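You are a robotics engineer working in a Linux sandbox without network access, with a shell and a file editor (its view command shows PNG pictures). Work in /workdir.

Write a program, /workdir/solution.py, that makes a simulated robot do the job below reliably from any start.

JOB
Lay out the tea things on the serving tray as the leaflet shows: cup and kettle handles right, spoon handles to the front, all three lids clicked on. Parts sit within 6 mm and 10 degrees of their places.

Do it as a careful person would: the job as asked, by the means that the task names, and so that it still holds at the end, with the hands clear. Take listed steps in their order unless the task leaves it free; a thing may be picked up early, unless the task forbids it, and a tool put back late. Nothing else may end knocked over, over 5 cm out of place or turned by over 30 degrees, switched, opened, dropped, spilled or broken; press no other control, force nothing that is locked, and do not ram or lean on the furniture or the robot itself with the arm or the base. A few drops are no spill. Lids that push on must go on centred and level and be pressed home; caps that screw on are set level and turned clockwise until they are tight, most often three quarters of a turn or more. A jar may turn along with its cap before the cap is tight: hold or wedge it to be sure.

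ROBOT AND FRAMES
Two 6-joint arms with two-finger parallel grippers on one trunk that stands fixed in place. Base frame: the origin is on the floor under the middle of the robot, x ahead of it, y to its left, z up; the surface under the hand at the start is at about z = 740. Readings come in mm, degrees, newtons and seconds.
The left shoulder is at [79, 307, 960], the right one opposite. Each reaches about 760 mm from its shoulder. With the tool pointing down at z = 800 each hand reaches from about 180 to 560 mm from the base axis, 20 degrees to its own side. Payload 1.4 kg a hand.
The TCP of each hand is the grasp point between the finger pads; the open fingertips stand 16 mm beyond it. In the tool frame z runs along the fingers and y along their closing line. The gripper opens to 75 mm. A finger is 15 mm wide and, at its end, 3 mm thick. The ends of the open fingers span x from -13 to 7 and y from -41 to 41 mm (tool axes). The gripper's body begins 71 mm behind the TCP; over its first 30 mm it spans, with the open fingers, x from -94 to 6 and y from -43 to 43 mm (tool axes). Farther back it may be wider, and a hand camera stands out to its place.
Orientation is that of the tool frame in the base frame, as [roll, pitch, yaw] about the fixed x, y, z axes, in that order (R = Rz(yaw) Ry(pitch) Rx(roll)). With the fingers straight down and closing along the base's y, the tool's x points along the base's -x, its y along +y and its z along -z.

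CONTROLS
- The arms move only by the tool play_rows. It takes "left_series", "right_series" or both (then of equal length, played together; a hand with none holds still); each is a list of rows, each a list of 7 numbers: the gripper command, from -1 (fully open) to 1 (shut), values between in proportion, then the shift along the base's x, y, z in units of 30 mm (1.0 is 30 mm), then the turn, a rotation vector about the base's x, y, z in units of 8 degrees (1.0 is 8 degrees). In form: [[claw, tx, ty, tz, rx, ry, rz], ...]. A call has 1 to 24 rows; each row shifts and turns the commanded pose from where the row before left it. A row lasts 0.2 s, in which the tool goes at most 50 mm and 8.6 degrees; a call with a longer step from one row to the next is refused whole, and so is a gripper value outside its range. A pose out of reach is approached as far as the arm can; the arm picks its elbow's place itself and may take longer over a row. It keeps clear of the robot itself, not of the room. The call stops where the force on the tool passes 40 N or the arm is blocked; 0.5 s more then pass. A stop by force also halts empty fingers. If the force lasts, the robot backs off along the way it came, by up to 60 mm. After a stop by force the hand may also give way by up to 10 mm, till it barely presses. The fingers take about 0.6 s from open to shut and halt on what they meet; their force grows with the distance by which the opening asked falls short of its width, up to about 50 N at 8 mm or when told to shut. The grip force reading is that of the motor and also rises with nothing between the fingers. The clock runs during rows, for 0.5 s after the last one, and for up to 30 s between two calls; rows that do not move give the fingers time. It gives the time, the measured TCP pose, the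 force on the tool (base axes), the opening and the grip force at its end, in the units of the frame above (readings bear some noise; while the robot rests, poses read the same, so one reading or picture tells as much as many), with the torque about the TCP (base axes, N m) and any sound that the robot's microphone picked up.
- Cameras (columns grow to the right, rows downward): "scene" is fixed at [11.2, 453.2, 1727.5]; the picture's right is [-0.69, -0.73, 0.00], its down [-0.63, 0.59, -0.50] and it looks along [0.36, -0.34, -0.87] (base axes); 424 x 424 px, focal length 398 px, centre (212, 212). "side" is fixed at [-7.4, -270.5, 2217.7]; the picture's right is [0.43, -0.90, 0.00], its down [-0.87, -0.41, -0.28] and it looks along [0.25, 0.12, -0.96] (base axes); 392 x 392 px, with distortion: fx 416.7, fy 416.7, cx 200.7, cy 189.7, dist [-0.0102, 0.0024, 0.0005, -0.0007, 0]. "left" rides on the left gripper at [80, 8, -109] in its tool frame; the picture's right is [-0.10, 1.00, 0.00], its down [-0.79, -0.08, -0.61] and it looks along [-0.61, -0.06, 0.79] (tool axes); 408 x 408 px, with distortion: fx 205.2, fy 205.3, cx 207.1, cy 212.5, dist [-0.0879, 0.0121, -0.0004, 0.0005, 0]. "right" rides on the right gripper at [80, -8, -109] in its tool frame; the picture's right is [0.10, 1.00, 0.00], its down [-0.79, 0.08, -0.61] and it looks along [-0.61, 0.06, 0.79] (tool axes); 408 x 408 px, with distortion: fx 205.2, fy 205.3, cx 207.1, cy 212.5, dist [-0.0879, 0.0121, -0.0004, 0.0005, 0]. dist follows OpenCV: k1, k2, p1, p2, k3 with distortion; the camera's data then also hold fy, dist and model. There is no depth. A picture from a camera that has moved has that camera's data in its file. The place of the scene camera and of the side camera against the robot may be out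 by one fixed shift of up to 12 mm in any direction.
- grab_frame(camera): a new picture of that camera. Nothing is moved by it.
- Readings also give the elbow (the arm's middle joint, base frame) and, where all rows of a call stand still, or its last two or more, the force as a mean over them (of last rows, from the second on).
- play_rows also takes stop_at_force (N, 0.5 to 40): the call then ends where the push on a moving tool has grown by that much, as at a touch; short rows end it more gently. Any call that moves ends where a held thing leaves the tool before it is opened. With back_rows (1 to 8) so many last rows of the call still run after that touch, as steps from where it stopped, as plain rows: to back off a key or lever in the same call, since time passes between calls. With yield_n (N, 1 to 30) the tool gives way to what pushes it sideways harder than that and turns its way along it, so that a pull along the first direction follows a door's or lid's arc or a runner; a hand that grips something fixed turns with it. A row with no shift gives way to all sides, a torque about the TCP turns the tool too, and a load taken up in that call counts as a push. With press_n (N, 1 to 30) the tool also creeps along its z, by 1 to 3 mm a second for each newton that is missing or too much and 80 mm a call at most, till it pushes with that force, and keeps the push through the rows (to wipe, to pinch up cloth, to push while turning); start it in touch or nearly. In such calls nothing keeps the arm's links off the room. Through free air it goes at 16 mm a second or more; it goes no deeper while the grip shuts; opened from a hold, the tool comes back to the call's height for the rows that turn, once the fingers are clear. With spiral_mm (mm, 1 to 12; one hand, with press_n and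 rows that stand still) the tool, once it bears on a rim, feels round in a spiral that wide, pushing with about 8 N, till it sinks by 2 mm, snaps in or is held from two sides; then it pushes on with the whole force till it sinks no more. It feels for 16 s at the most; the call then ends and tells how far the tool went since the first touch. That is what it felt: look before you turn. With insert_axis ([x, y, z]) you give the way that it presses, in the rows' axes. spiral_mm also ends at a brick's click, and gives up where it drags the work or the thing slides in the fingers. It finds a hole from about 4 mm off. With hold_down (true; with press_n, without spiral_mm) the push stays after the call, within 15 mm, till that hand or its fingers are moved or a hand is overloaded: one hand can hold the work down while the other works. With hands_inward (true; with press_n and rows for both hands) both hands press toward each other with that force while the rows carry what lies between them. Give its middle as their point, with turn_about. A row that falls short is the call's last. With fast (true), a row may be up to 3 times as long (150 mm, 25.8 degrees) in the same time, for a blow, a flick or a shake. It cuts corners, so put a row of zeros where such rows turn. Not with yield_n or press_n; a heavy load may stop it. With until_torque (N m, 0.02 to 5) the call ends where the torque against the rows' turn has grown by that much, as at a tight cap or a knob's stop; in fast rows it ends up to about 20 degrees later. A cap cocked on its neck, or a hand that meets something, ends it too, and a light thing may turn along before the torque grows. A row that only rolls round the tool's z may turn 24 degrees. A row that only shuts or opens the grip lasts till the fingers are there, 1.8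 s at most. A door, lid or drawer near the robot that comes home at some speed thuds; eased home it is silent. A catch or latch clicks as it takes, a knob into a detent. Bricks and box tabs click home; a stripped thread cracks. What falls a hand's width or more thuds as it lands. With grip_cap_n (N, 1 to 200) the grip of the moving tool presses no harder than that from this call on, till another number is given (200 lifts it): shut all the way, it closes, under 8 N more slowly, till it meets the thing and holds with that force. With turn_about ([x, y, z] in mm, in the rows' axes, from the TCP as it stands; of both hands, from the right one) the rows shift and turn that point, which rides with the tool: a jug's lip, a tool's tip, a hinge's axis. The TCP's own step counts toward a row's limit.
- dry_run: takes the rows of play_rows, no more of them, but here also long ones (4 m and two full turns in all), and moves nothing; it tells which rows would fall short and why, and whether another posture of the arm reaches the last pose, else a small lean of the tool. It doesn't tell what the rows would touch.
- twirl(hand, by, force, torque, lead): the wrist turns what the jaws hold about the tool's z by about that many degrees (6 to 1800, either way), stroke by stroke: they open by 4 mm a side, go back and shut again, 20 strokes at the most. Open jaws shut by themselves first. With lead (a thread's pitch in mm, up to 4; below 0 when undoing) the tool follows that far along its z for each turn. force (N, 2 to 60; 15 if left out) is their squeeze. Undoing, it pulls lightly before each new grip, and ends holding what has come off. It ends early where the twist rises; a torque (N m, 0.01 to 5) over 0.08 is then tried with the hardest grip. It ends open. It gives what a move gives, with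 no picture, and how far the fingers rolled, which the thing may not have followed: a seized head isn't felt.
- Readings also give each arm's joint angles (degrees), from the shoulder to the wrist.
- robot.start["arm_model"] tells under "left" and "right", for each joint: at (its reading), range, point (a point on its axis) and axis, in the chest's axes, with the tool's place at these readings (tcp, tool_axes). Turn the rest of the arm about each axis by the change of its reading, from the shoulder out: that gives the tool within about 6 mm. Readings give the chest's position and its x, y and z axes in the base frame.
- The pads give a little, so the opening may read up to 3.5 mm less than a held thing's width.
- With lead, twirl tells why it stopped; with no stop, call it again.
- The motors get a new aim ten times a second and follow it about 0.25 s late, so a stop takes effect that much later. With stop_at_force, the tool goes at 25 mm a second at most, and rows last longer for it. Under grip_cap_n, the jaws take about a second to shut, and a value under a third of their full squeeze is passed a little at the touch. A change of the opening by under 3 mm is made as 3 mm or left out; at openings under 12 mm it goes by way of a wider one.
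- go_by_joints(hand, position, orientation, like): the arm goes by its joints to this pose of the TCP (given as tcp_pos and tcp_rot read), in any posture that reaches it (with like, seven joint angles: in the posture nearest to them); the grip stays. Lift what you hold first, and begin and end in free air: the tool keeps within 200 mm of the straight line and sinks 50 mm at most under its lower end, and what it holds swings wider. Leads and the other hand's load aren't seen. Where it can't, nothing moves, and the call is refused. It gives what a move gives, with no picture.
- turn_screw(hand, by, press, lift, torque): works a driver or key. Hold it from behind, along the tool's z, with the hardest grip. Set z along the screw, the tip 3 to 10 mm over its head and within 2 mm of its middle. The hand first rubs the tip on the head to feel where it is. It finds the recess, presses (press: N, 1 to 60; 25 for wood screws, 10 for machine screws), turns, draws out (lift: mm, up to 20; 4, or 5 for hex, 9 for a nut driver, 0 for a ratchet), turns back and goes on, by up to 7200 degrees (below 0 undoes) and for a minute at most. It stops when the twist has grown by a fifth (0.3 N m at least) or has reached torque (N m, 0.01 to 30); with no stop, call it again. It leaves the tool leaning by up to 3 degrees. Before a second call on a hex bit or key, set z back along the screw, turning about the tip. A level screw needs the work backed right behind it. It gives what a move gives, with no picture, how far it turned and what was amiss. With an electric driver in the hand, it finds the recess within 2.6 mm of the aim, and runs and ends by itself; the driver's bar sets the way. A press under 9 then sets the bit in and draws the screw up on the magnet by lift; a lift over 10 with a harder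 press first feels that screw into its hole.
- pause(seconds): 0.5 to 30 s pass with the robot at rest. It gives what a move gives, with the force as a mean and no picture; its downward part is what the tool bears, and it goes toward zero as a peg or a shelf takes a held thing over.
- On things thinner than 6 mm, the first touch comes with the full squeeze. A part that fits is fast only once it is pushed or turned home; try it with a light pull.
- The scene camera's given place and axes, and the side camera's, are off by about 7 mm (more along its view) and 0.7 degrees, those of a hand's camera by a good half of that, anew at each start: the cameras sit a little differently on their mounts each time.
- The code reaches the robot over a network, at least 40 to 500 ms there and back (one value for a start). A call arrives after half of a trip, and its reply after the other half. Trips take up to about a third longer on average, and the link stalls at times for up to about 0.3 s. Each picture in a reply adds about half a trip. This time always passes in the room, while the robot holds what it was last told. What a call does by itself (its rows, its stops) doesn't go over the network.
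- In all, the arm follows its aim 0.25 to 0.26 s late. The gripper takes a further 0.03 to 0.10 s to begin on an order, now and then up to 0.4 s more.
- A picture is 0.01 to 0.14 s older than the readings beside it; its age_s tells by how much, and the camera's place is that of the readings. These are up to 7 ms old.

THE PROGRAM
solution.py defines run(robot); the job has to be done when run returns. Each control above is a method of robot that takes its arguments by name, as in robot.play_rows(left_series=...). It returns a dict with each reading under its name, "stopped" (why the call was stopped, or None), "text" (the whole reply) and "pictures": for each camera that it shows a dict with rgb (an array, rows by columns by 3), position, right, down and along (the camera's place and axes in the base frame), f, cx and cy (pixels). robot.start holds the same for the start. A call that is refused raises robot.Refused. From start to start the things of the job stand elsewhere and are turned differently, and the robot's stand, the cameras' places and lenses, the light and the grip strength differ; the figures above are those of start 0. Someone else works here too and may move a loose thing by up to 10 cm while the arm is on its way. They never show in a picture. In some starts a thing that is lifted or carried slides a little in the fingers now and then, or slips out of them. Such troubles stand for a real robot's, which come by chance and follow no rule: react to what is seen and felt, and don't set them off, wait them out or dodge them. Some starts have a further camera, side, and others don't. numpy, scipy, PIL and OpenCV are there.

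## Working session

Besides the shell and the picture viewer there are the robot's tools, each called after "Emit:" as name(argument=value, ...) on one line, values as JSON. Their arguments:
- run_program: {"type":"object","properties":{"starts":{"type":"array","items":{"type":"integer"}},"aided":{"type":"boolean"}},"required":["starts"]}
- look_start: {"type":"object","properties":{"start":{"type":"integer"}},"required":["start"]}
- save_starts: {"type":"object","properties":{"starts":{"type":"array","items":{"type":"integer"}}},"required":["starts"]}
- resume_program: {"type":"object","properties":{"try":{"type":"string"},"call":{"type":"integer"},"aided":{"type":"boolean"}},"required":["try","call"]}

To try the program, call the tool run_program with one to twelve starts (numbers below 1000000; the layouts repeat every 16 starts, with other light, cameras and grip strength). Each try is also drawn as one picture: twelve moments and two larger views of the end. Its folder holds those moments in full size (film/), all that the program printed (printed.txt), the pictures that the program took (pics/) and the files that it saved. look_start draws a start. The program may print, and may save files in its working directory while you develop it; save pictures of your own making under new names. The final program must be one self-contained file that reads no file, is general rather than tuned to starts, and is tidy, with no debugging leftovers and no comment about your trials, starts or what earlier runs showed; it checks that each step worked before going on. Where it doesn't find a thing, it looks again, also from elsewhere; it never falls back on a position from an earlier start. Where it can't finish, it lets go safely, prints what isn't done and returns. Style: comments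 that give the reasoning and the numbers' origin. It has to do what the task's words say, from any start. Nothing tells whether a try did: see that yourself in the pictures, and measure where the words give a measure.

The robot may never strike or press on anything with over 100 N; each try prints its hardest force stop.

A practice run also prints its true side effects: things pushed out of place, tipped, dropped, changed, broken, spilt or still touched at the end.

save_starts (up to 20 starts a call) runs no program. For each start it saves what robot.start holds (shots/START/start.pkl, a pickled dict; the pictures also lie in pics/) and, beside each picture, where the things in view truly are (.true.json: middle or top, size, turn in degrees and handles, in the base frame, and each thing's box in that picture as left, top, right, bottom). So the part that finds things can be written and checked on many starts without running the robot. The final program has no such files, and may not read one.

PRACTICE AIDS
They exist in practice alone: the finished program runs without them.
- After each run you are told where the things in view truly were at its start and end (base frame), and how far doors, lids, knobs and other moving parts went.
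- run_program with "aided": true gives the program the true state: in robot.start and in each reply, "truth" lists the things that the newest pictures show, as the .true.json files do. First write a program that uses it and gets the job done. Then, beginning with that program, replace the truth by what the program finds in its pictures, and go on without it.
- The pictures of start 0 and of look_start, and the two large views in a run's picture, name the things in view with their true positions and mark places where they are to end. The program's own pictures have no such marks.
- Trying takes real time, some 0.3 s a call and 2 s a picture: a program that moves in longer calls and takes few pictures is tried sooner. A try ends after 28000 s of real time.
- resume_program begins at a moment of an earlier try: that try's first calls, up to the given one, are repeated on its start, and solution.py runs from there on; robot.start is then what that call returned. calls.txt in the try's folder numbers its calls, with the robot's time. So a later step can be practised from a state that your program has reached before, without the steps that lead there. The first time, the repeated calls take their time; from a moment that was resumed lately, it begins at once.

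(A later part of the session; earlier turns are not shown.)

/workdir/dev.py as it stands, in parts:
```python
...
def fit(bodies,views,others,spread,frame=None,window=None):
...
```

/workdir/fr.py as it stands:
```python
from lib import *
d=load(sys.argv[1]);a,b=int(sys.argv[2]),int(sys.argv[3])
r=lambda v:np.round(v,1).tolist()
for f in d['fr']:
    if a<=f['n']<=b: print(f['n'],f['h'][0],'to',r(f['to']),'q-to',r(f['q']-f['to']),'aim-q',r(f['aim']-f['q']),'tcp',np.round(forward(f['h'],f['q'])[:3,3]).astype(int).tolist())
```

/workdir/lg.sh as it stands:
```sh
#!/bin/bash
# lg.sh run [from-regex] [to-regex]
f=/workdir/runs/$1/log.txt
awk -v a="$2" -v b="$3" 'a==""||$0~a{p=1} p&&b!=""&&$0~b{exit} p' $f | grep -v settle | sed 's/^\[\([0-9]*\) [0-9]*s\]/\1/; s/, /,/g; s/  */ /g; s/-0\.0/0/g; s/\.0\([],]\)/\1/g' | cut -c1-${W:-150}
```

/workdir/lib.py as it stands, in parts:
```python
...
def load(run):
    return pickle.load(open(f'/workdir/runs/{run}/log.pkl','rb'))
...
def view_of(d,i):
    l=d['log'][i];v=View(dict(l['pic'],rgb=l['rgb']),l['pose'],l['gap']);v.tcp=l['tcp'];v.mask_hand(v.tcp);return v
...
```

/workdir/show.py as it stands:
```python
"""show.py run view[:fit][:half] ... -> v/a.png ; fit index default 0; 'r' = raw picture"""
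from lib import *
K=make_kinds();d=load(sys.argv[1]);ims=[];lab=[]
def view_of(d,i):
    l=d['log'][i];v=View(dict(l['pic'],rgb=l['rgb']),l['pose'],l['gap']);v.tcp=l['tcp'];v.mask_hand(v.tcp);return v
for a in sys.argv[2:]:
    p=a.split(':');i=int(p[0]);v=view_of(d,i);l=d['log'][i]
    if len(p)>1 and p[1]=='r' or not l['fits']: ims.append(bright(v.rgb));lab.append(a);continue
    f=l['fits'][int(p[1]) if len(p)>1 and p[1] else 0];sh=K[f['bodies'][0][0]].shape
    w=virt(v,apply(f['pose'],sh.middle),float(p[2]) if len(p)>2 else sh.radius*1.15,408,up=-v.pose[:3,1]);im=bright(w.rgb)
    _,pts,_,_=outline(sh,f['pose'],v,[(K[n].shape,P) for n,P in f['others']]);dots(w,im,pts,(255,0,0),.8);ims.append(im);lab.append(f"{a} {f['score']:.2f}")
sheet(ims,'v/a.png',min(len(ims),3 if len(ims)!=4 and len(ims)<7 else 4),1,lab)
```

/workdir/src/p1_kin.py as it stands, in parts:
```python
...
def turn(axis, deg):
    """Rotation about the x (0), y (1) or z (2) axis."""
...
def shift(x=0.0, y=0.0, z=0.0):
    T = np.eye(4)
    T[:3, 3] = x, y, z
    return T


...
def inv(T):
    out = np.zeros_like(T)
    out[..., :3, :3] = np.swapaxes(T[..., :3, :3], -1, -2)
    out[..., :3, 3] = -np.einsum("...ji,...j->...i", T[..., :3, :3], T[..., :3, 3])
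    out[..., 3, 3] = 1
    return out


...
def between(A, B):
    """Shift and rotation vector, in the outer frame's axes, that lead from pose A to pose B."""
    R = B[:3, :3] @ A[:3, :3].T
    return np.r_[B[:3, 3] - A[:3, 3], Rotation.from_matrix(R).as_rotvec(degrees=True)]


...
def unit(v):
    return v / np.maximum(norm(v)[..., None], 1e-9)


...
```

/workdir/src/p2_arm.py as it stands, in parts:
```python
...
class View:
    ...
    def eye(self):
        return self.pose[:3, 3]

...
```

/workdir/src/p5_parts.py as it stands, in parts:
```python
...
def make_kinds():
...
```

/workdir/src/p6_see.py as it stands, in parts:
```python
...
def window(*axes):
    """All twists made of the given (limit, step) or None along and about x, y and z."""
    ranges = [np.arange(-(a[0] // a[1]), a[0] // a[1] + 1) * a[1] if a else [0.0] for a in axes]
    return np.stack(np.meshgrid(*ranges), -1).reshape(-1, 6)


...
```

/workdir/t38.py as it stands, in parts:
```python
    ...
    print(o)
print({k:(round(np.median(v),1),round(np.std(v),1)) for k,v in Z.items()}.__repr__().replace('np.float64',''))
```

```bash
cd /workdir && export OMP_NUM_THREADS=1 && ./lg.sh 027_start1 STAND TEA | head -8 && cat > t52.py <<'EOF'
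from lib import *
K=make_kinds()
def hand_fit(d,i,SL,reach,swings=(-14,0,14)):
    v=view_of(d,i);f=[f for f in d['log'][i]['fits'] if 'held' in f][0];kind=K[f['bodies'][0][0]]
    across=v.tcp[:3,1];level=unit(np.cross(across,(0,0,1)));frame=v.tcp@shift(-3,0,8);frame[:3,:3]=np.c_[level,across,np.cross(level,across)]
    exp=v.tcp@f['held'];others=[(K[n].shape,P) for n,P in f['others']];o=[]
    for sw in swings:
        P,s,n=fit([(kind.shape,frame@turn(1,sw)@inv(frame)@exp)],[v],others,np.array(SL),frame,window(*zip(reach,(1.5,1.5,1.5,3,3,3))))
        o.append((round(s,2),round(n),np.round(between(np.eye(4),inv(frame)@P@inv(exp)@frame),1).tolist()))
    return o
if __name__=='__main__':
    d=load('027_start1')
    for i in (40,41):
        for SL,reach in (((3,1,5,4,6,3),(6,1.5,9,6,6,3)),((7,1,5,3,6,5),(13.5,1.5,7.5,3,6,6))):
            t=time.time();print(i,hand_fit(d,i,SL,reach),round(time.time()-t,2))
EOF
python3 t52.py | sed 's/np.float64//g; s/, /,/g'
```

```text
85 STAND cpu 24
85 take stand at [743,-388,741] right tilt 52 at [735,-386,781] open 75 skew True
87 fit v[39] stand d=[-1.3,-0.1,-0.2,0.1,0,0.7] s=0.69 n=125
91 reached,left [-0.1,-0.1,0.5,0,-0.2,-0.1] F [-1,0,1]
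92 grip 0 gap 34.4 F 22 moved [0.9,-1,0]
94 in_hand v40 d=[2.5,-1.2,0.8,-0.7,-2.9,3.8] s=0.41/0.43 gap 34.4 lean 4
94 put [417,188,746] tilt 49 at [417,179,786]
97 in_hand v41 d=[-0.6,2.7,0.7,-0.8,-0.6,2.4] s=0.26/0.39 gap 34.0 lean 1
40 [((0.41),104,[5.7,-0.9,-1.0,-0.2,-11.3,3.3]),((0.43),103,[1.4,-1.2,1.3,-0.1,-3.2,3.0]),((0.35),91,[-0.6,-1.6,3.9,1.7,5.9,3.1])] 0.07
40 [((0.46),104,[8.5,-0.9,-1.3,0.1,-8.8,3.6]),((0.51),105,[7.9,-0.9,-0.5,0.0,-5.1,3.5]),((0.35),90,[9.2,-1.3,5.2,1.6,9.1,4.2])] 0.1
41 [((0.32),92,[0.5,0.1,5.3,-4.6,-9.2,4.4]),((0.39),106,[2.7,0.5,0.7,-0.6,0.8,2.4]),((0.33),94,[1.0,0.0,-0.5,3.2,16.5,1.9])] 0.07
41 [((0.38),90,[10.1,0.2,8.2,0.1,-11.0,2.6]),((0.4),109,[8.1,0.4,-1.3,-0.7,-0.2,3.1]),((0.46),96,[11.4,0.5,0.8,-0.8,9.7,3.3])] 0.1
```

```bash
cd /workdir && export OMP_NUM_THREADS=1 && ./lg.sh 027_start3 "LEFT SAUCER" COASTER | grep "take\|put\|stands\|in_hand\|RECOV" | cut -c1-100 | head -44; ./lg.sh 027_start3 "RIGHT SPOON" | head -19 | grep -v "tray d"; ./lg.sh 027_start3 "GLASS" | head -8
```

```text
409 take saucer at [221,-308,740] right tilt 54 at [249,-352,762] open 20 skew False
420 in_hand v92 d=[-0.1,-0.1,0,-3.5,0.4,-1.9] s=0.21/0.23 gap 3.1 lean 22
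420 put [237,192,746] tilt 54 at [276,157,768]
423 in_hand v93 d=[-6.6,0.8,-5.1,6.3,17.2,6] s=0.09/0.40 gap 5.9 lean 3
436 stands [3.5,6.1,1,2.3,-1.7,-0.5]
436 take saucer at [244,189,747] left tilt -43 at [289,212,769] open 20 skew False
450 in_hand v96 d=[-1.2,2.5,-0.1,3.4,-0.6,-0.9] s=0.46/0.42 gap 2.7 lean 26
450 put [237,192,746] tilt 44 at [283,215,767]
452 in_hand v97 d=[0,0.1,-0.1,0.2,-0.1,0] s=0.48/0.50 gap 2.7 lean 27
460 stands [2.4,-4.4,0.4,-0.9,-0.2,-0.3]
460 take saucer at [233,190,746] left tilt 45 at [279,213,767] open 20 skew False
473 in_hand v100 d=[-0.2,0.3,0.1,1.1,-0.2,0] s=0.51/0.53 gap 3.1 lean 20
473 put [237,192,746] tilt 44 at [283,215,767]
475 in_hand v101 d=[0,0,0,0,-0.2,-0.1] s=0.54/0.54 gap 3.1 lean 25
483 stands [4.1,-2.9,-0.1,0.2,-0.6,-0.2]
483 take saucer at [235,188,746] left tilt -44 at [280,211,767] open 20 skew False
493 in_hand v104 d=[-0.4,1.1,-0.2,1.4,-1.1,-0.9] s=0.46/0.45 gap 3.1 lean 22
493 put [237,192,746] tilt 44 at [283,215,767]
495 in_hand v105 d=[0,0,0,0,-0.1,-0.1] s=0.49/0.49 gap 3.1 lean 26
503 stands [5.2,-4.3,-0.3,0.4,-0.7,-0.7]
503 take saucer at [233,187,746] left tilt -44 at [279,210,767] open 20 skew False
511 in_hand v108 d=[-0.9,1,-0.4,2.5,-0.7,-3.3] s=0.37/0.45 gap 2.7 lean 23
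511 put [237,192,746] tilt 44 at [283,215,767]
513 in_hand v109 d=[0.1,0,-0.1,0.1,-0.1,0.1] s=0.46/0.47 gap 2.7 lean 26
521 stands [4,-3.8,1.3,1,0,0.5]
521 take saucer at [234,188,747] left tilt 43 at [256,234,769] open 20 skew False
537 in_hand v112 d=[1.1,-0.5,0,2,-2.2,0.6] s=0.39/0.39 gap 3.5 lean 25
537 put [237,192,746] tilt 44 at [254,144,767]
537 RECOVER no clear way gap 3.5
538 put [233,191,748] tilt 43 at [254,237,770]
540 in_hand v113 d=[0.1,-0.1,0,0.2,-0.1,0.2] s=0.35/0.35 gap 3.5 lean 29
551 stands [-3.8,-8.2,0.3,-1.4,-2.3,-0.3]
551 take saucer at [231,182,748] left tilt -41 at [275,206,772] open 20 skew False
561 in_hand v116 d=[0.2,0.3,-0.5,0.5,-2,-0.7] s=0.49/0.49 gap 2.7 lean 26
561 put [237,192,746] tilt 44 at [283,215,767]
563 in_hand v117 d=[0,0,-0.1,0,-0.1,-0.1] s=0.47/0.47 gap 2.7 lean 26
574 stands [6.6,-3.5,1.2,0.8,-0.2,0.2]
574 take saucer at [234,186,747] left tilt -43 at [279,209,769] open 20 skew False
585 in_hand v120 d=[-0.1,0.4,-0.2,0.6,-1.5,-0.9] s=0.45/0.45 gap 3.1 lean 22
585 put [237,192,746] tilt 44 at [283,215,767]
587 in_hand v121 d=[0,0,-0.1,-0.1,-0.2,-0.1] s=0.48/0.49 gap 3.1 lean 26
594 stands [2.7,-1.2,1.1,1.8,0.5,0.2]
711 RIGHT SPOON cpu 64
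711 take spoon at [577,32,740] left tilt 46 at [577,28,759] open 30 skew False
713 fit v[138] spoon d=[0.3,-2.4,0.2,0,0,-0.9] s=0.61 n=84
719 reached,left [3.9,-2.3,5,-0.6,-0.7,0] F [-3,1,4]
722 grip 0 gap 12.1 F 22 moved [0.5,0.8,-0.2]
724 in_hand v139 d=[0.3,-0.5,0,0.7,-0.2,-1.9] s=0.73/0.74 gap 12.1 lean 1
724 put [230,-263,740] tilt 45 at [229,-264,759]
727 in_hand v140 d=[0,-0.1,0,0.1,0,0] s=0.72/0.73 gap 12.1 lean 1
735 reached,left [-0.7,0.8,-0.1,0.2,0.1,-0.1] F [0,1,2]
735 high 0.2
736 grip 30 gap 30.0 F 0 moved [-0.4,1.1,-3.1]
738 fit v[141] spoon d=[0.5,-2.1,0.2,0.6,0,1] s=0.62 n=84
738 stands [0.5,-2.1,0.2,0.6,0,1]
738 take spoon at [231,-266,740] right tilt -19 at [231,-314,762] open 30 skew False
740 blocked: the arm fell short
740 RECOVER the arm fell short gap 30.0
741 grip 30 gap 30.0 F 0 moved [6.5,3.1,-2]
841 GLASS cpu 74
841 RECOVER the arm fell short gap 30.0
842 grip 30 gap 30.0 F 0 moved [2.3,1.3,-0.8]
843 LOOK FOR spoon
850 find spoon [(np.float64(0.52),[232,-265]),(np.float64(0.11),[356,-140]),(np.float64(0.08),[275,-139])]
850 take glass at [292,531,744] left tilt 15 at [287,529,831] open 75 skew False
853 fit v[176] glass d=[1.3,-0.8,0.7,0,-0.1,-0.5] s=0.82 n=111
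856 reached,left [0.3,0.9,0,-0.2,0,-0.1] F [-1,0,2]
```

```bash
cd /workdir && export OMP_NUM_THREADS=1 && ./lg.sh 027_start3 "GLASS" | sed -n 9,18p; python3 fr.py 027_start3 739 742 | sed 's/, /,/g'; python3 fr.py 027_start3 857 864 | sed 's/, /,/g';  ./lg.sh 027_start3 "LEFT SAUCER" COASTER | sed -n '/^452/,/^460 st/p'; python3 show.py 027_start3 92 93 94 97 98:1 122:1
```

```text
857 grip 0 gap 58.5 F 18 moved [-0.4,-0.2,-1.7]
859 in_hand v177 d=[0.5,0.3,0.9,0.7,-2.2,0] s=0.55/0.57 gap 58.5 lean 1
859 put [219,-118,750] tilt 12 at [225,-116,834]
861 blocked: the arm fell short
861 RECOVER the arm fell short gap 58.1
862 put [293,530,745] tilt 13 at [287,527,829]
866 in_hand v178 d=[0,0,0,0,0,0] s=0.03/0.05 gap 57.3 lean 0
866 fit v[178] tray d=[0,0,0,0,0,0] s=0.00 n=0
875 reached,left [0.3,2.1,-21,0.8,-0.4,0.7] F [-3,0,26]
875 high 20.3
739 l to [30.1,-4.7,11.7,-22.3,0.0,1.4] q-to [-0.7,0.2,0.3,-0.5,-0.7,-1.0] aim-q [1.3,-1.4,1.2,0.2,0.2,0.0] tcp [295,435,1007]
740 r to [25.7,6.3,60.5,-54.9,17.1,-63.7] q-to [0.3,-6.4,-4.3,14.1,0.3,1.1] aim-q [0.3,0.8,1.0,-1.3,1.1,-0.6] tcp [213,-322,846]
742 r to [25.7,-7.4,50.3,-29.6,17.3,-62.8] q-to [-0.1,0.4,0.7,-1.7,-0.0,0.1] aim-q [-0.2,-0.5,-0.6,2.3,0.4,-0.7] tcp [221,-319,884]
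858 l to [44.5,11.4,25.4,-48.8,3.4,16.6] q-to [-0.4,-0.0,0.7,0.3,-0.9,-0.3] aim-q [0.2,-1.5,-1.4,0.1,0.1,-0.5] tcp [277,518,873]
861 l to [-69.5,48.1,-9.0,-36.9,13.6,97.0] q-to [-0.6,-6.9,-4.1,12.9,-0.6,-0.9] aim-q [-0.3,0.8,1.4,-0.7,0.4,0.7] tcp [210,-98,851]
862 l to [-69.9,39.8,-16.6,-19.1,13.0,96.1] q-to [0.5,0.9,3.2,-5.8,0.2,-0.2] aim-q [0.1,-3.1,-3.8,6.6,-0.1,0.4] tcp [216,-102,855]
452 in_hand v97 d=[0,0.1,-0.1,0.2,-0.1,0] s=0.48/0.50 gap 2.7 lean 27
452 fit v[97] tray d=[0.2,-0.8,0.6,0,0,0.4] s=0.54 n=170
456 reached,left [0.6,0.3,-2.7,0.2,-0.2,-0.2] F [-1,2,3]
456 high 1.9
457 grip 20 gap 19.9 F 0 moved [0.4,0,-3.5]
458 reached,left [1.2,0.3,-0.4,0.3,0.1,0] F [-2,-1,2]
460 fit v[98] tray d=[0.7,0,0.5,0,0,0.4] s=0.51 n=135
460 fit v[98] saucer d=[-4.8,-1.2,0.4,0,0.9,-0.3] s=0.71 n=254
460 stands [2.4,-4.4,0.4,-0.9,-0.2,-0.3]
```

View /workdir/v/a.png

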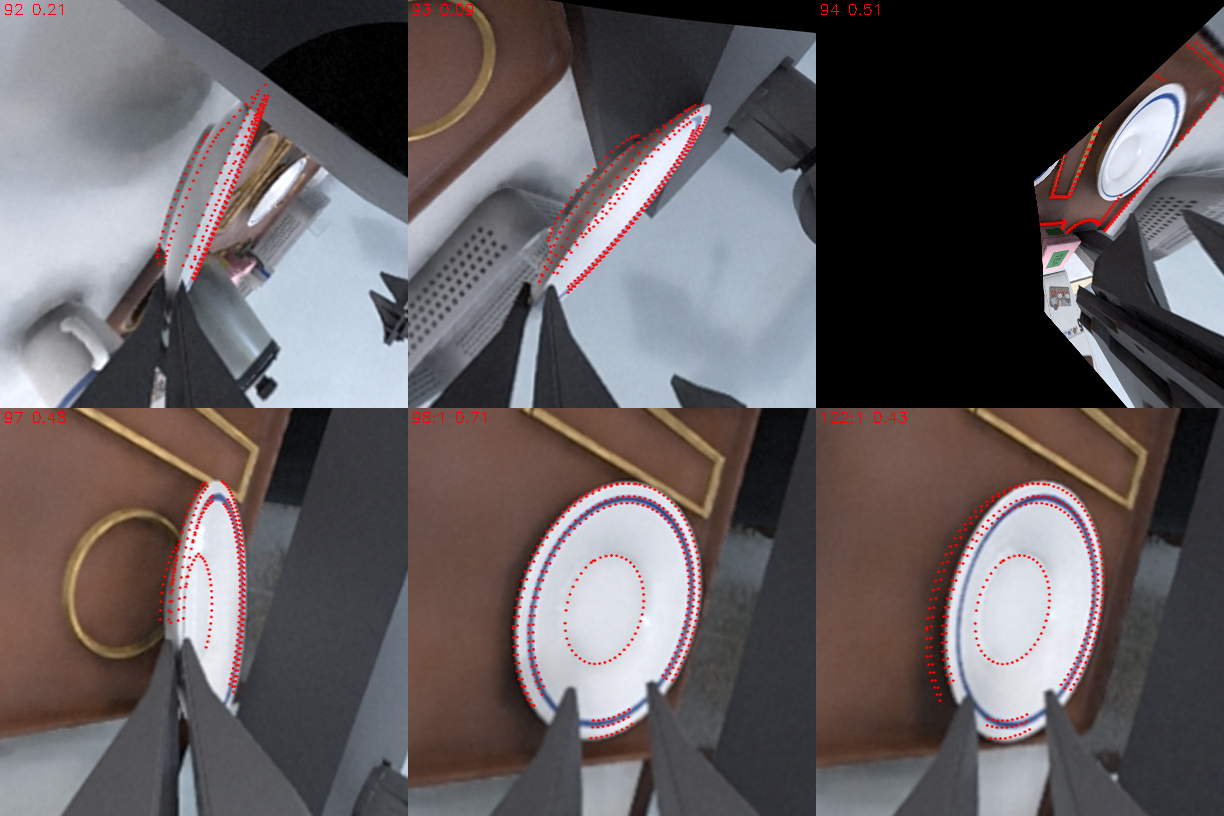

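```bash
cd /workdir && ls && wc -l src/*.py && cat src/p2_arm.py
```

```text
cal0.pkl
cal1.pkl
dev.py
e1.py
e2.py
e3.py
e4.py
e5.py
e6.py
ed.py
ex1.py
ex2.py
ex3.py
ex4.py
ex5.py
ex6.py
ex7.py
ex8.py
fr.py
geo.py
kin.py
leaf.pkl
lg.sh
lib.py
mk.sh
mkdev.py
pics
poses0.pkl
runs
shapes0.py
shots
show.py
sm.sh
solution.py
src
start0
t1.py
t10.py
t11.py
t12.py
t13.py
t14.py
t15.py
t16.py
t2.py
t20.py
t21.py
t22.py
t23.py
t24.py
t25.py
t26.py
t27.py
t28.py
t3.py
t30.py
t31.py
t32.py
t33.py
t34.py
t35.py
t36.py
t37.py
t38.py
t39.py
t4.py
t40.py
t41.py
t42.py
t43.py
t44.py
t45.py
t46.py
t47.py
t48.py
t49.py
t5.py
t50.py
t51.py
t52.py
t6.py
t7.py
t8.py
t9.py
up.py
v
   165 src/p1_kin.py
   398 src/p2_arm.py
   129 src/p3_tray.py
   132 src/p4_mesh.py
   255 src/p5_parts.py
   294 src/p6_see.py
   166 src/p7_plan.py
   506 src/p8_job.py
  2045 total


# ----------------------------------------------------------------------------------------------
# Pictures
# ----------------------------------------------------------------------------------------------


# Brightness and two colour differences; these count for more, as shadows leave them alone.
OPPONENT = np.array([[1 / 3, 1 / 3, 1 / 3], [1.1, -1.1, 0], [0.45, 0.45, -0.9]], np.float32).T


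def hand_solids(gap):
    """The two fingers, the body, the wrist, its motor, the camera and its rod, in the tool frame.

    Each is a stack of rectangles. The task's figures are filled in from pictures that one hand
    took of the other."""
    def stack(*levels):
        return np.array([[(x0, y0, z), (x1, y0, z), (x1, y1, z), (x0, y1, z)]
                         for z, x0, x1, y0, y1 in levels], float)

    def block(z, x, half):
        return stack(*[(level, *x, -half, half) for level in z])

    finger = stack((16, -11.5, 5.5, 0, 3), (0, -24, 6, 0, 7), (-20, -44, 6, 0, 13),
                   (-40, -68, 6, 0, 19), (-54, -94, 6, 0, 23), (-64, -94, 6, 0, 25)) + (0, gap / 2, 0)
    return [finger, finger * (1, -1, 1), block((-64, -89), (-94, 6), 43),
            block((-89, -195), (-72, -16), 28), block((-89, -115), (-94, -70), 16),
            stack((-107, 88, 90, -21, 21), (-122, 72, 103, -21, 21), (-137, 85, 87, -21, 21)),
            block((-119, -129), (-15, 72), 10)]


class View:
    """A picture, with the pose of the camera that took it (x right, y down, z along)."""

    def __init__(self, picture, pose, gap=None):
        self.rgb = np.asarray(picture["rgb"], np.float32)
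        self.lab = cv2.GaussianBlur(self.rgb, (0, 0), 0.5) @ OPPONENT
        self.pose, self.gap = pose, gap
        self.focal = np.array([picture["f"], picture.get("fy", picture["f"])])
        self.centre = np.array([picture["cx"], picture["cy"]]) - 0.5   # as pixel indices
        self.dist = np.asarray(picture.get("dist", np.zeros(5)), float)

    @property
    def eye(self):
        return self.pose[:3, 3]

    def project(self, points):
        """Pixel columns and rows of points; those behind the camera land far off the picture."""
        p = (points - self.eye) @ self.pose[:3, :3]
        depth = np.maximum(p[..., 2], 1.0)
        x, y = np.clip(p[..., 0] / depth, -3, 3), np.clip(p[..., 1] / depth, -3, 3)
        k1, k2, p1, p2, k3 = self.dist
        r2 = x * x + y * y
        gain = 1 + r2 * (k1 + r2 * (k2 + r2 * k3))
        return np.stack([x * gain + 2 * p1 * x * y + p2 * (r2 + 2 * x * x),
                         y * gain + p1 * (r2 + 2 * y * y) + 2 * p2 * x * y],
                        -1) * self.focal + self.centre

    def mask_hand(self, tcp):
        """Note how far each pixel is from the camera's own gripper and from the picture's border."""
        clear = np.pad(np.ones(np.array(self.rgb.shape[:2]) - 2, np.uint8), 1)
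        for solid in hand_solids(self.gap)[:3]:
            uv = self.project(apply(tcp, solid.reshape(-1, 3))).astype(np.float32)
            cv2.fillConvexPoly(clear, np.round(cv2.convexHull(uv)).astype(np.int32), 0)
        clear[int(self.project(apply(tcp, (0, 0, -68)))[1]):] = 0
        self.room = cv2.distanceTransform(clear, cv2.DIST_L2, 3)

    def free(self, uv):
        return sample(self.room, uv)


def sample(image, uv, outside=0.0):
    """The image's values at the pixel places uv (any shape), interpolated."""
    flat = np.asarray(uv, np.float32).reshape(-1, 2)
    count = len(flat)
    padded = np.zeros((-(-max(count, 1) // 1024) * 1024, 2), np.float32)
    padded[:count] = flat
    got = cv2.remap(image, padded.reshape(-1, 1024, 2), None, cv2.INTER_LINEAR,
                    borderValue=(outside,) * 4)
    return got.reshape((-1,) + image.shape[2:])[:count].reshape(uv.shape[:-1] + image.shape[2:])


def robust_fit(residual, x, scale, spread, rounds=4):
    """Gauss-Newton under a Cauchy loss, x held near zero by the given spreads.

    Gives the solution and its information matrix."""
    x = np.array(x, float)
    prior = np.diag(1 / np.square(spread))
    for _ in range(rounds):
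        r = residual(x)
        J = np.stack([(residual(x + 0.01 * e) - r) / 0.01 for e in np.eye(len(x))], 1)
        w = 1 / (scale ** 2 + r ** 2)
        info = (J.T * w) @ J + prior
        x -= np.linalg.solve(info, (J.T * w) @ r + prior @ x)
    return x, info


# ----------------------------------------------------------------------------------------------
# The arms: true poses from the readings, and moves that allow for the soft, sticky joints
# ----------------------------------------------------------------------------------------------

# A joint that slides one way (+1 or -1) under a torque (N m) trails its command by so many degrees:
# way * (a + b * |torque|) + c * torque + d. Each row has a, b, c, d for one joint, from stepping it;
# the spreads are how much these differ from arm to arm.
TRAIL = np.array([[0.27, 0, 0, 0], [0.2, 0.13, 0, -0.15], [0.1, 0.15, 0, 0], [0.65, 0.1, -1.0, 0],
                  [0.5, 2.5, -0.5, 0], [0.55, 0, 0, 0]])
TRAIL_SPREAD = np.array([[0.1, 0, 0, 0.05], [0.2, 0.03, 0.04, 0.3], [0.2, 0.04, 0.06, 0.2],
                         [0.2, 0.2, 0.5, 0.2], [0.15, 0.8, 0.8, 0.1], [0.15, 0.8, 0.8, 0.1]])
STICK = np.array([0.43, 1.43, 0.98, 0.68, 0.78, 0.73])   # about the most that friction holds, degrees
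STIFF = np.radians([80e3, 80e3, 80e3, 20e3, 10e3, 10e3])   # N mm per degree, from pressing on the table
# What the readings miss, from pictures of the tray in many postures: a link yields under its own
# weight (degrees per N m), and stays behind its motor by a share of the trail.
SAG = np.array([0.0, 0.06, 0.0, 0.55, 0.3, 0.0])
LASH = np.array([0.45, 0.04, 0.01, 0.03, 0.15, 0.11])
# The rest differs at each start and is calibrated: six joint offsets, the camera's shift and turn
# on its mount, and the shift and tilt of the arm's foot. These are the spreads they show.
ERROR_SPREAD = np.array([0.8, 0.3, 0.3, 1.8, 1.8, 1.9, 2.5, 2, 2, 0.3, 0.4, 0.8, 6, 4, 2, 0.4, 0.9])
OPEN = 75.0


def mount_of(hand):
    """The hand camera in the tool frame, as the task gives it."""
    s = 1 if hand == "left" else -1
    along, right = unit(np.array([-0.6092, -0.0597 * s, 0.7908])), np.array([-0.0975 * s, 0.9952, 0])
    down = unit(np.cross(along, right))
    T = shift(80.0, 7.9 * s, -109.7)
    T[:3, :3] = np.c_[np.cross(down, along), down, along]
    return T


def weight_torques(F, load=0.0):
    """Rough torque (N m) at each joint of the links' weight (in kg below) and of a load (N)."""
    at = [f[..., :3, 3] for f in F]
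    hand = at[6] - 35 * F[6][..., :3, 0] - 90 * F[6][..., :3, 2]
    loads = ((0, at[0]), (1.2, (at[1] + at[2]) / 2), (0.85, (at[2] + at[3]) / 2),
             (0.45, (at[3] + at[4]) / 2), (0.35, at[4]), (0.6, hand), (load / 9.81, at[6]))
    axes = (F[0][..., :3, 2], F[1][..., :3, 1], F[2][..., :3, 1], F[3][..., :3, 1],
            -F[4][..., :3, 0], -F[5][..., :3, 2])
    torques = []
    for j, axis in enumerate(axes):
        lever = sum(mass * (middle - at[j]) for mass, middle in loads[j:]) * 9.81e-3
        torques.append(axis[..., 1] * lever[..., 0] - axis[..., 0] * lever[..., 1])
    return np.stack(torques, -1)


class Friction:
    """Learns one joint's trail (a Gaussian process). Cases are rows of angle, way, torque and load."""

    def __init__(self, joint):
        self.mean, self.spread = TRAIL[joint], TRAIL_SPREAD[joint]
        self.cases = np.zeros((0, 4))
        self.misses = self.doubts = self.weights = np.zeros(0)

    @staticmethod
    def terms(cases):
        _, way, torque, _ = cases.T
        return np.c_[way, way * abs(torque), torque, np.ones(len(cases))]

    def likeness(self, cases):
        """The gears add a ripple: about 0.17 degrees that last for 8, and 0.12 that last for 0.4."""
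        apart = cases[:, None] - self.cases
        ripple = sum(size ** 2 * np.exp(-(apart[..., 0] / length) ** 2 / 2)
                     for size, length in ((0.17, 8), (0.12, 0.4)))
        same_load = apart[..., 3] == 0
        return (self.terms(cases) * self.spread ** 2 @ self.terms(self.cases).T
                + same_load * ((apart[..., 1] == 0) * ripple + (0.12 * cases[:, 3:]) ** 2))

    def learn(self, case, trail, doubt):
        self.cases, self.doubts = np.vstack([self.cases, case])[-90:], np.r_[self.doubts, doubt][-90:]
        self.misses = np.r_[self.misses, trail - self.terms(self.cases[-1:]) @ self.mean][-90:]
        # The older a case, the less it tells of the present posture.
        noise = self.doubts ** 2 + 0.2 ** 2 * (1 - 0.8 ** np.arange(len(self.misses))[::-1])
        self.weights = np.linalg.solve(self.likeness(self.cases) + np.diag(noise), self.misses)

    def trail(self, cases):
        return self.terms(cases) @ self.mean + self.likeness(cases) @ self.weights


class Blocked(Exception):
    """A move ended early, or didn't have its effect."""


class Arm:
    def __init__(self, robot, hand):
        self.robot, self.hand = robot, hand
        self.errors = np.zeros(len(ERROR_SPREAD))
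        self.claw = -1.0
        self.load = 0.0                  # weight in the hand, N
        self.way = np.zeros(6)           # the direction in which each joint last moved
        self.frictions = [Friction(joint) for joint in range(6)]
        self.q = None
        self.snapped = False
        self.troubles = []               # postures in which something has gone wrong
        self.read(robot.start)
        self.aim = self.q.copy()         # the commanded joint angles
        self.aim_known = False

    def read(self, reply):
        h = self.hand
        q = (np.delete(reply[h + "_joint angles"], 2) - STRAIGHT) * SENSE[h]
        if self.q is not None:
            self.way = np.where(abs(q - self.q) > 0.15, np.sign(q - self.q), self.way)
        self.q = q
        self.reading = shift(*reply[h + "_tcp_pos"])
        self.reading[:3, :3] = Rotation.from_euler("xyz", reply[h + "_tcp_rot"], True).as_matrix()
        self.gap = reply[h + "_finger_gap"]
        self.force = np.array(reply.get(h + "_mean force", reply[h + "_contact_force"]))
        self.snapped |= "snap" in (reply.get("heard") or "")
        self.reply = reply

    # -- where the hand truly is

    def true(self, q, trail=0.0, errors=None):
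        """The TCP's true pose at the read joint angles q."""
        e = self.errors if errors is None else errors
        q = q + e[:6] + SAG * weight_torques(links(self.hand, q)) - LASH * trail
        foot = BASE[self.hand]
        return shift(*foot) @ nudge([*e[12:17], 0]) @ shift(*-foot) @ forward(self.hand, q)

    def solve(self, T):
        """The readings at which the TCP truly is at T."""
        e, foot = self.errors, BASE[self.hand]
        q = inverse(self.hand, shift(*foot) @ inv(nudge([*e[12:17], 0])) @ shift(*-foot) @ T)
        return q - e[:6] - SAG * weight_torques(links(self.hand, q))

    def mount(self, errors=None):
        e = self.errors if errors is None else errors
        T = mount_of(self.hand)
        T[:3, 3] += e[6:9]
        T[:3, :3] = nudge([0, 0, 0, *e[9:12]])[:3, :3] @ T[:3, :3]
        return T

    def state(self, reading=None):
        """What true_from needs to know of this moment."""
        trail = np.clip(self.aim - self.q, -STICK, STICK)
        return self.q, trail, self.reading if reading is None else reading

    def true_from(self, state, errors=None):
        # The joint readings are rounded, so they only supply the correction to the read pose.
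        q, trail, reading = state
        return self.true(q, trail, errors) @ inv(forward(self.hand, q)) @ reading

    @property
    def pose(self):
        return self.true_from(self.state())

    def look(self):
        picture = self.robot.grab_frame(camera=self.hand)["pictures"][self.hand]
        told = shift(*picture["position"])
        told[:3, :3] = Rotation.from_matrix(
            np.c_[picture["right"], picture["down"], picture["along"]]).as_matrix()
        state = self.state(told @ inv(mount_of(self.hand)))
        view = View(picture, self.true_from(state) @ self.mount(), self.gap)
        view.state, view.tcp, view.arm = state, self.true_from(state), self
        view.mask_hand(view.tcp)
        return view

    # -- moving

    def sync(self):
        """Make the commanded pose known again: go_by_joints sets it outright. Only in free air."""
        if not self.aim_known:
            aim = np.clip(self.q + self.give(self.q), Q_MIN + 1, Q_MAX - 1)
            T = forward(self.hand, aim)
            try:
                self.read(self.robot.go_by_joints(
                    hand=self.hand, position=T[:3, 3].tolist(),
                    orientation=Rotation.from_matrix(T[:3, :3]).as_euler("xyz", True).tolist()))
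                self.aim, self.aim_known = aim, True
            except self.robot.Refused:
                pass

    def give(self, q, push=(0.0, 0.0, 0.0)):
        """How far the command has to lead the joints to bear the load and to push (N) as well."""
        return jacobian(self.hand, q)[:3].T @ np.add(push, (0, 0, self.load)) * np.degrees(1) / STIFF

    def cases(self, q, way):
        q = np.reshape(q, (-1, 6))
        F = links(self.hand, q)
        return np.stack(np.broadcast_arrays(q, way, weight_torques(F, self.load), self.load), -1)

    def commands(self, q, way):
        """The commands that bring the joints to the angles q as they slide the given ways.

        One that is to stay put (way 0) keeps most of its present trail, a little inside its slack."""
        def lead(cases):
            return [self.give(row) for row in cases[..., 0]] + np.stack(
                [friction.trail(cases[:, j]) for j, friction in enumerate(self.frictions)], 1)
        now = np.clip(self.aim - self.q - lead(self.cases(self.q, 0)), -0.6 * STICK, 0.6 * STICK)
        return q + lead(self.cases(q, way)) + 0.7 * now * np.equal(way, 0)

    def learn(self, way, beyond=0.0, doubt=0.05):
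        """Note the trail of the joints that have just slid; those that stuck need more (beyond)."""
        trail = self.aim - self.q - self.give(self.q) + way * beyond
        for j in np.flatnonzero(way):
            self.frictions[j].learn(self.cases(self.q, way)[0, j], trail[j], doubt)

    def play(self, aims, rest=0, claw=None, pushing=False, **options):
        """Lead the command through the joint angles aims, one row each, then rest some rows."""
        if not np.isfinite(aims).all():
            raise Blocked("out of reach")
        steps = [self.aim]
        for aim in np.clip(np.reshape(aims, (-1, 6)), Q_MIN + 0.3, Q_MAX - 0.3):
            off = between(forward(self.hand, steps[-1]), forward(self.hand, aim))
            count = int(max(norm(off[:3]) / 130, norm(off[3:]) / 22)) + 1
            steps += list(np.linspace(steps[-1], aim, count + 1)[1:])
        steps += [steps[-1]] * rest
        self.claw = self.claw if claw is None else max(claw, -1.0)
        for first in range(0, len(steps) - 1, 24):
            some = np.array(steps[first:first + 25])
            poses = forward(self.hand, some)
            rows = np.array([[self.claw, *between(a, b) / (30, 30, 30, 8, 8, 8)]
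                             for a, b in zip(poses, poses[1:])])
            if norm(rows[:, 1:4]).max() > 1.6 or norm(rows[:, 4:]).max() > 1.05:
                options = dict(options, fast=True)
            reply = self.robot.play_rows(**{self.hand + "_series": rows.tolist()}, **options)
            self.read(reply)
            self.aim = some[-1]
            short = not pushing and abs(self.aim - self.q - self.give(self.q))[:3].max() > 6
            if reply["stopped"] or short:
                self.aim, self.aim_known = self.commands(self.q, self.way)[0], False
                raise Blocked(reply["stopped"] or "the arm fell short")

    def follow(self, *legs, speed=45.0, rest=2, claw=None, touch=False):
        """Move through legs of joint angles at speed mm a row, easing off at the end of each.

        A move that may end in touch with something tells nothing about the joints."""
        path, start = [], self.q
        for leg in legs:
            corners = np.vstack([start, leg])
            if not np.isfinite(corners).all():
                raise Blocked("out of reach")
            fine = np.vstack([start] + [np.linspace(a, b, int(abs(b - a).max() / 5) + 2)[1:]
                                        for a, b in zip(corners, corners[1:])])
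            places = forward(self.hand, fine)[:, :3, 3]
            # A degree of any joint is timed like 5 mm.
            length = np.r_[0, np.cumsum(np.maximum(norm(np.diff(places, axis=0)),
                                                   5 * abs(np.diff(fine, axis=0)).max(1)) + 1e-6)]
            if length[-1] < 0.3:
                continue
            count = int(np.ceil(length[-1] / speed)) + 1
            pace = np.minimum(1, np.minimum(np.arange(count) + 1, (count - np.arange(count)) / 1.3) / 2)
            marks = np.cumsum(pace) / pace.sum() * length[-1]
            path += list(np.stack([np.interp(marks, length, fine[:, j]) for j in range(6)], 1))
            start = fine[-1]
        if not path:
            return self.play([], max(rest, 1), claw)
        # A joint is led only once it has 0.15 degrees to go; till then it is left inside its slack.
        ways, held, way, last, run = [], [], np.zeros(6), self.q, np.zeros(6)
        for q in path:
            step = np.where((abs(q - last) > 0.15) | ((q - last) * way > 0), q - last, 0)
            run = np.where(step * run < 0, step, run + step)
            way, last = np.where(step != 0, np.sign(step), way), last + step
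            ways.append(way)
            held.append(last)
        self.play(self.commands(held, ways), rest, claw)
        self.way = np.where(way != 0, way, self.way)
        if not touch:
            # After a quick move, momentum has carried the joints some way into their slack.
            self.learn(way * (abs(run) > 0.7), speed / 400, speed / 200)

    def settle(self, T, within=0.8, point=(0, 0, 12), height=0.4, tries=6, touch=False):
        """Creep until a point of the tool is where the true pose T has it. Gives the miss, in mm.

        A joint sticks and then slips by some 0.15 degrees, so only those are moved that gain more
        than they scatter. A millimetre of height counts as height, a degree as 0.5 mm."""
        weights = np.array([1, 1, height, 0.5, 0.5, 0.5])
        for attempt in range(tries + 1):
            off = weights * between(self.pose @ shift(*point), T @ shift(*point))
            if norm(off) < within or attempt == tries:
                return norm(off)
            J = jacobian(self.hand, self.q)
            J[:3] += np.radians(np.cross(J[3:].T, T[:3, :3] @ point)).T
            J, options = weights[:, None] * J, []
            for chosen in np.array(list(itertools.product((0, 1), repeat=6)))[1:]:
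                A = J * chosen
                step = np.linalg.solve(A.T @ A + 0.02 * np.eye(6), A.T @ off)
                scatter = np.where(step * self.way > 0, 0.13, 0.2)
                options.append((np.square(off - J @ step).sum() + np.square(scatter * A).sum(), step))
            step, before = min(options, key=lambda option: option[0])[1], self.q
            self.play(self.commands(self.q + step, np.sign(step)), rest=1)
            if not touch:
                self.learn(np.sign(step), 0.12 * ((self.q - before) * np.sign(step) < 0.05))

    def press(self):
        """Push a lid straight down till it is heard to snap; failing that, feel round for its seat."""
        start, lead = self.aim, self.give(self.q, (0, 0, -1)) - self.give(self.q)
        for force in (8, 13, 0):
            if not (force and self.snapped):
                self.play(np.linspace(self.aim, start + force * lead, 4)[1:], 1, pushing=True)
        if not self.snapped:
            self.read(self.robot.play_rows(**{self.hand + "_series": [[1.0] + [0.0] * 6] * 3},
                                           press_n=24, spiral_mm=5, insert_axis=[0, 0, -1]))
            self.aim, self.aim_known = self.q, False
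        return self.snapped

    def grip(self, opening, rest=3, **options):
        self.play([], rest, 1 - 2 * opening / OPEN, **options)
```

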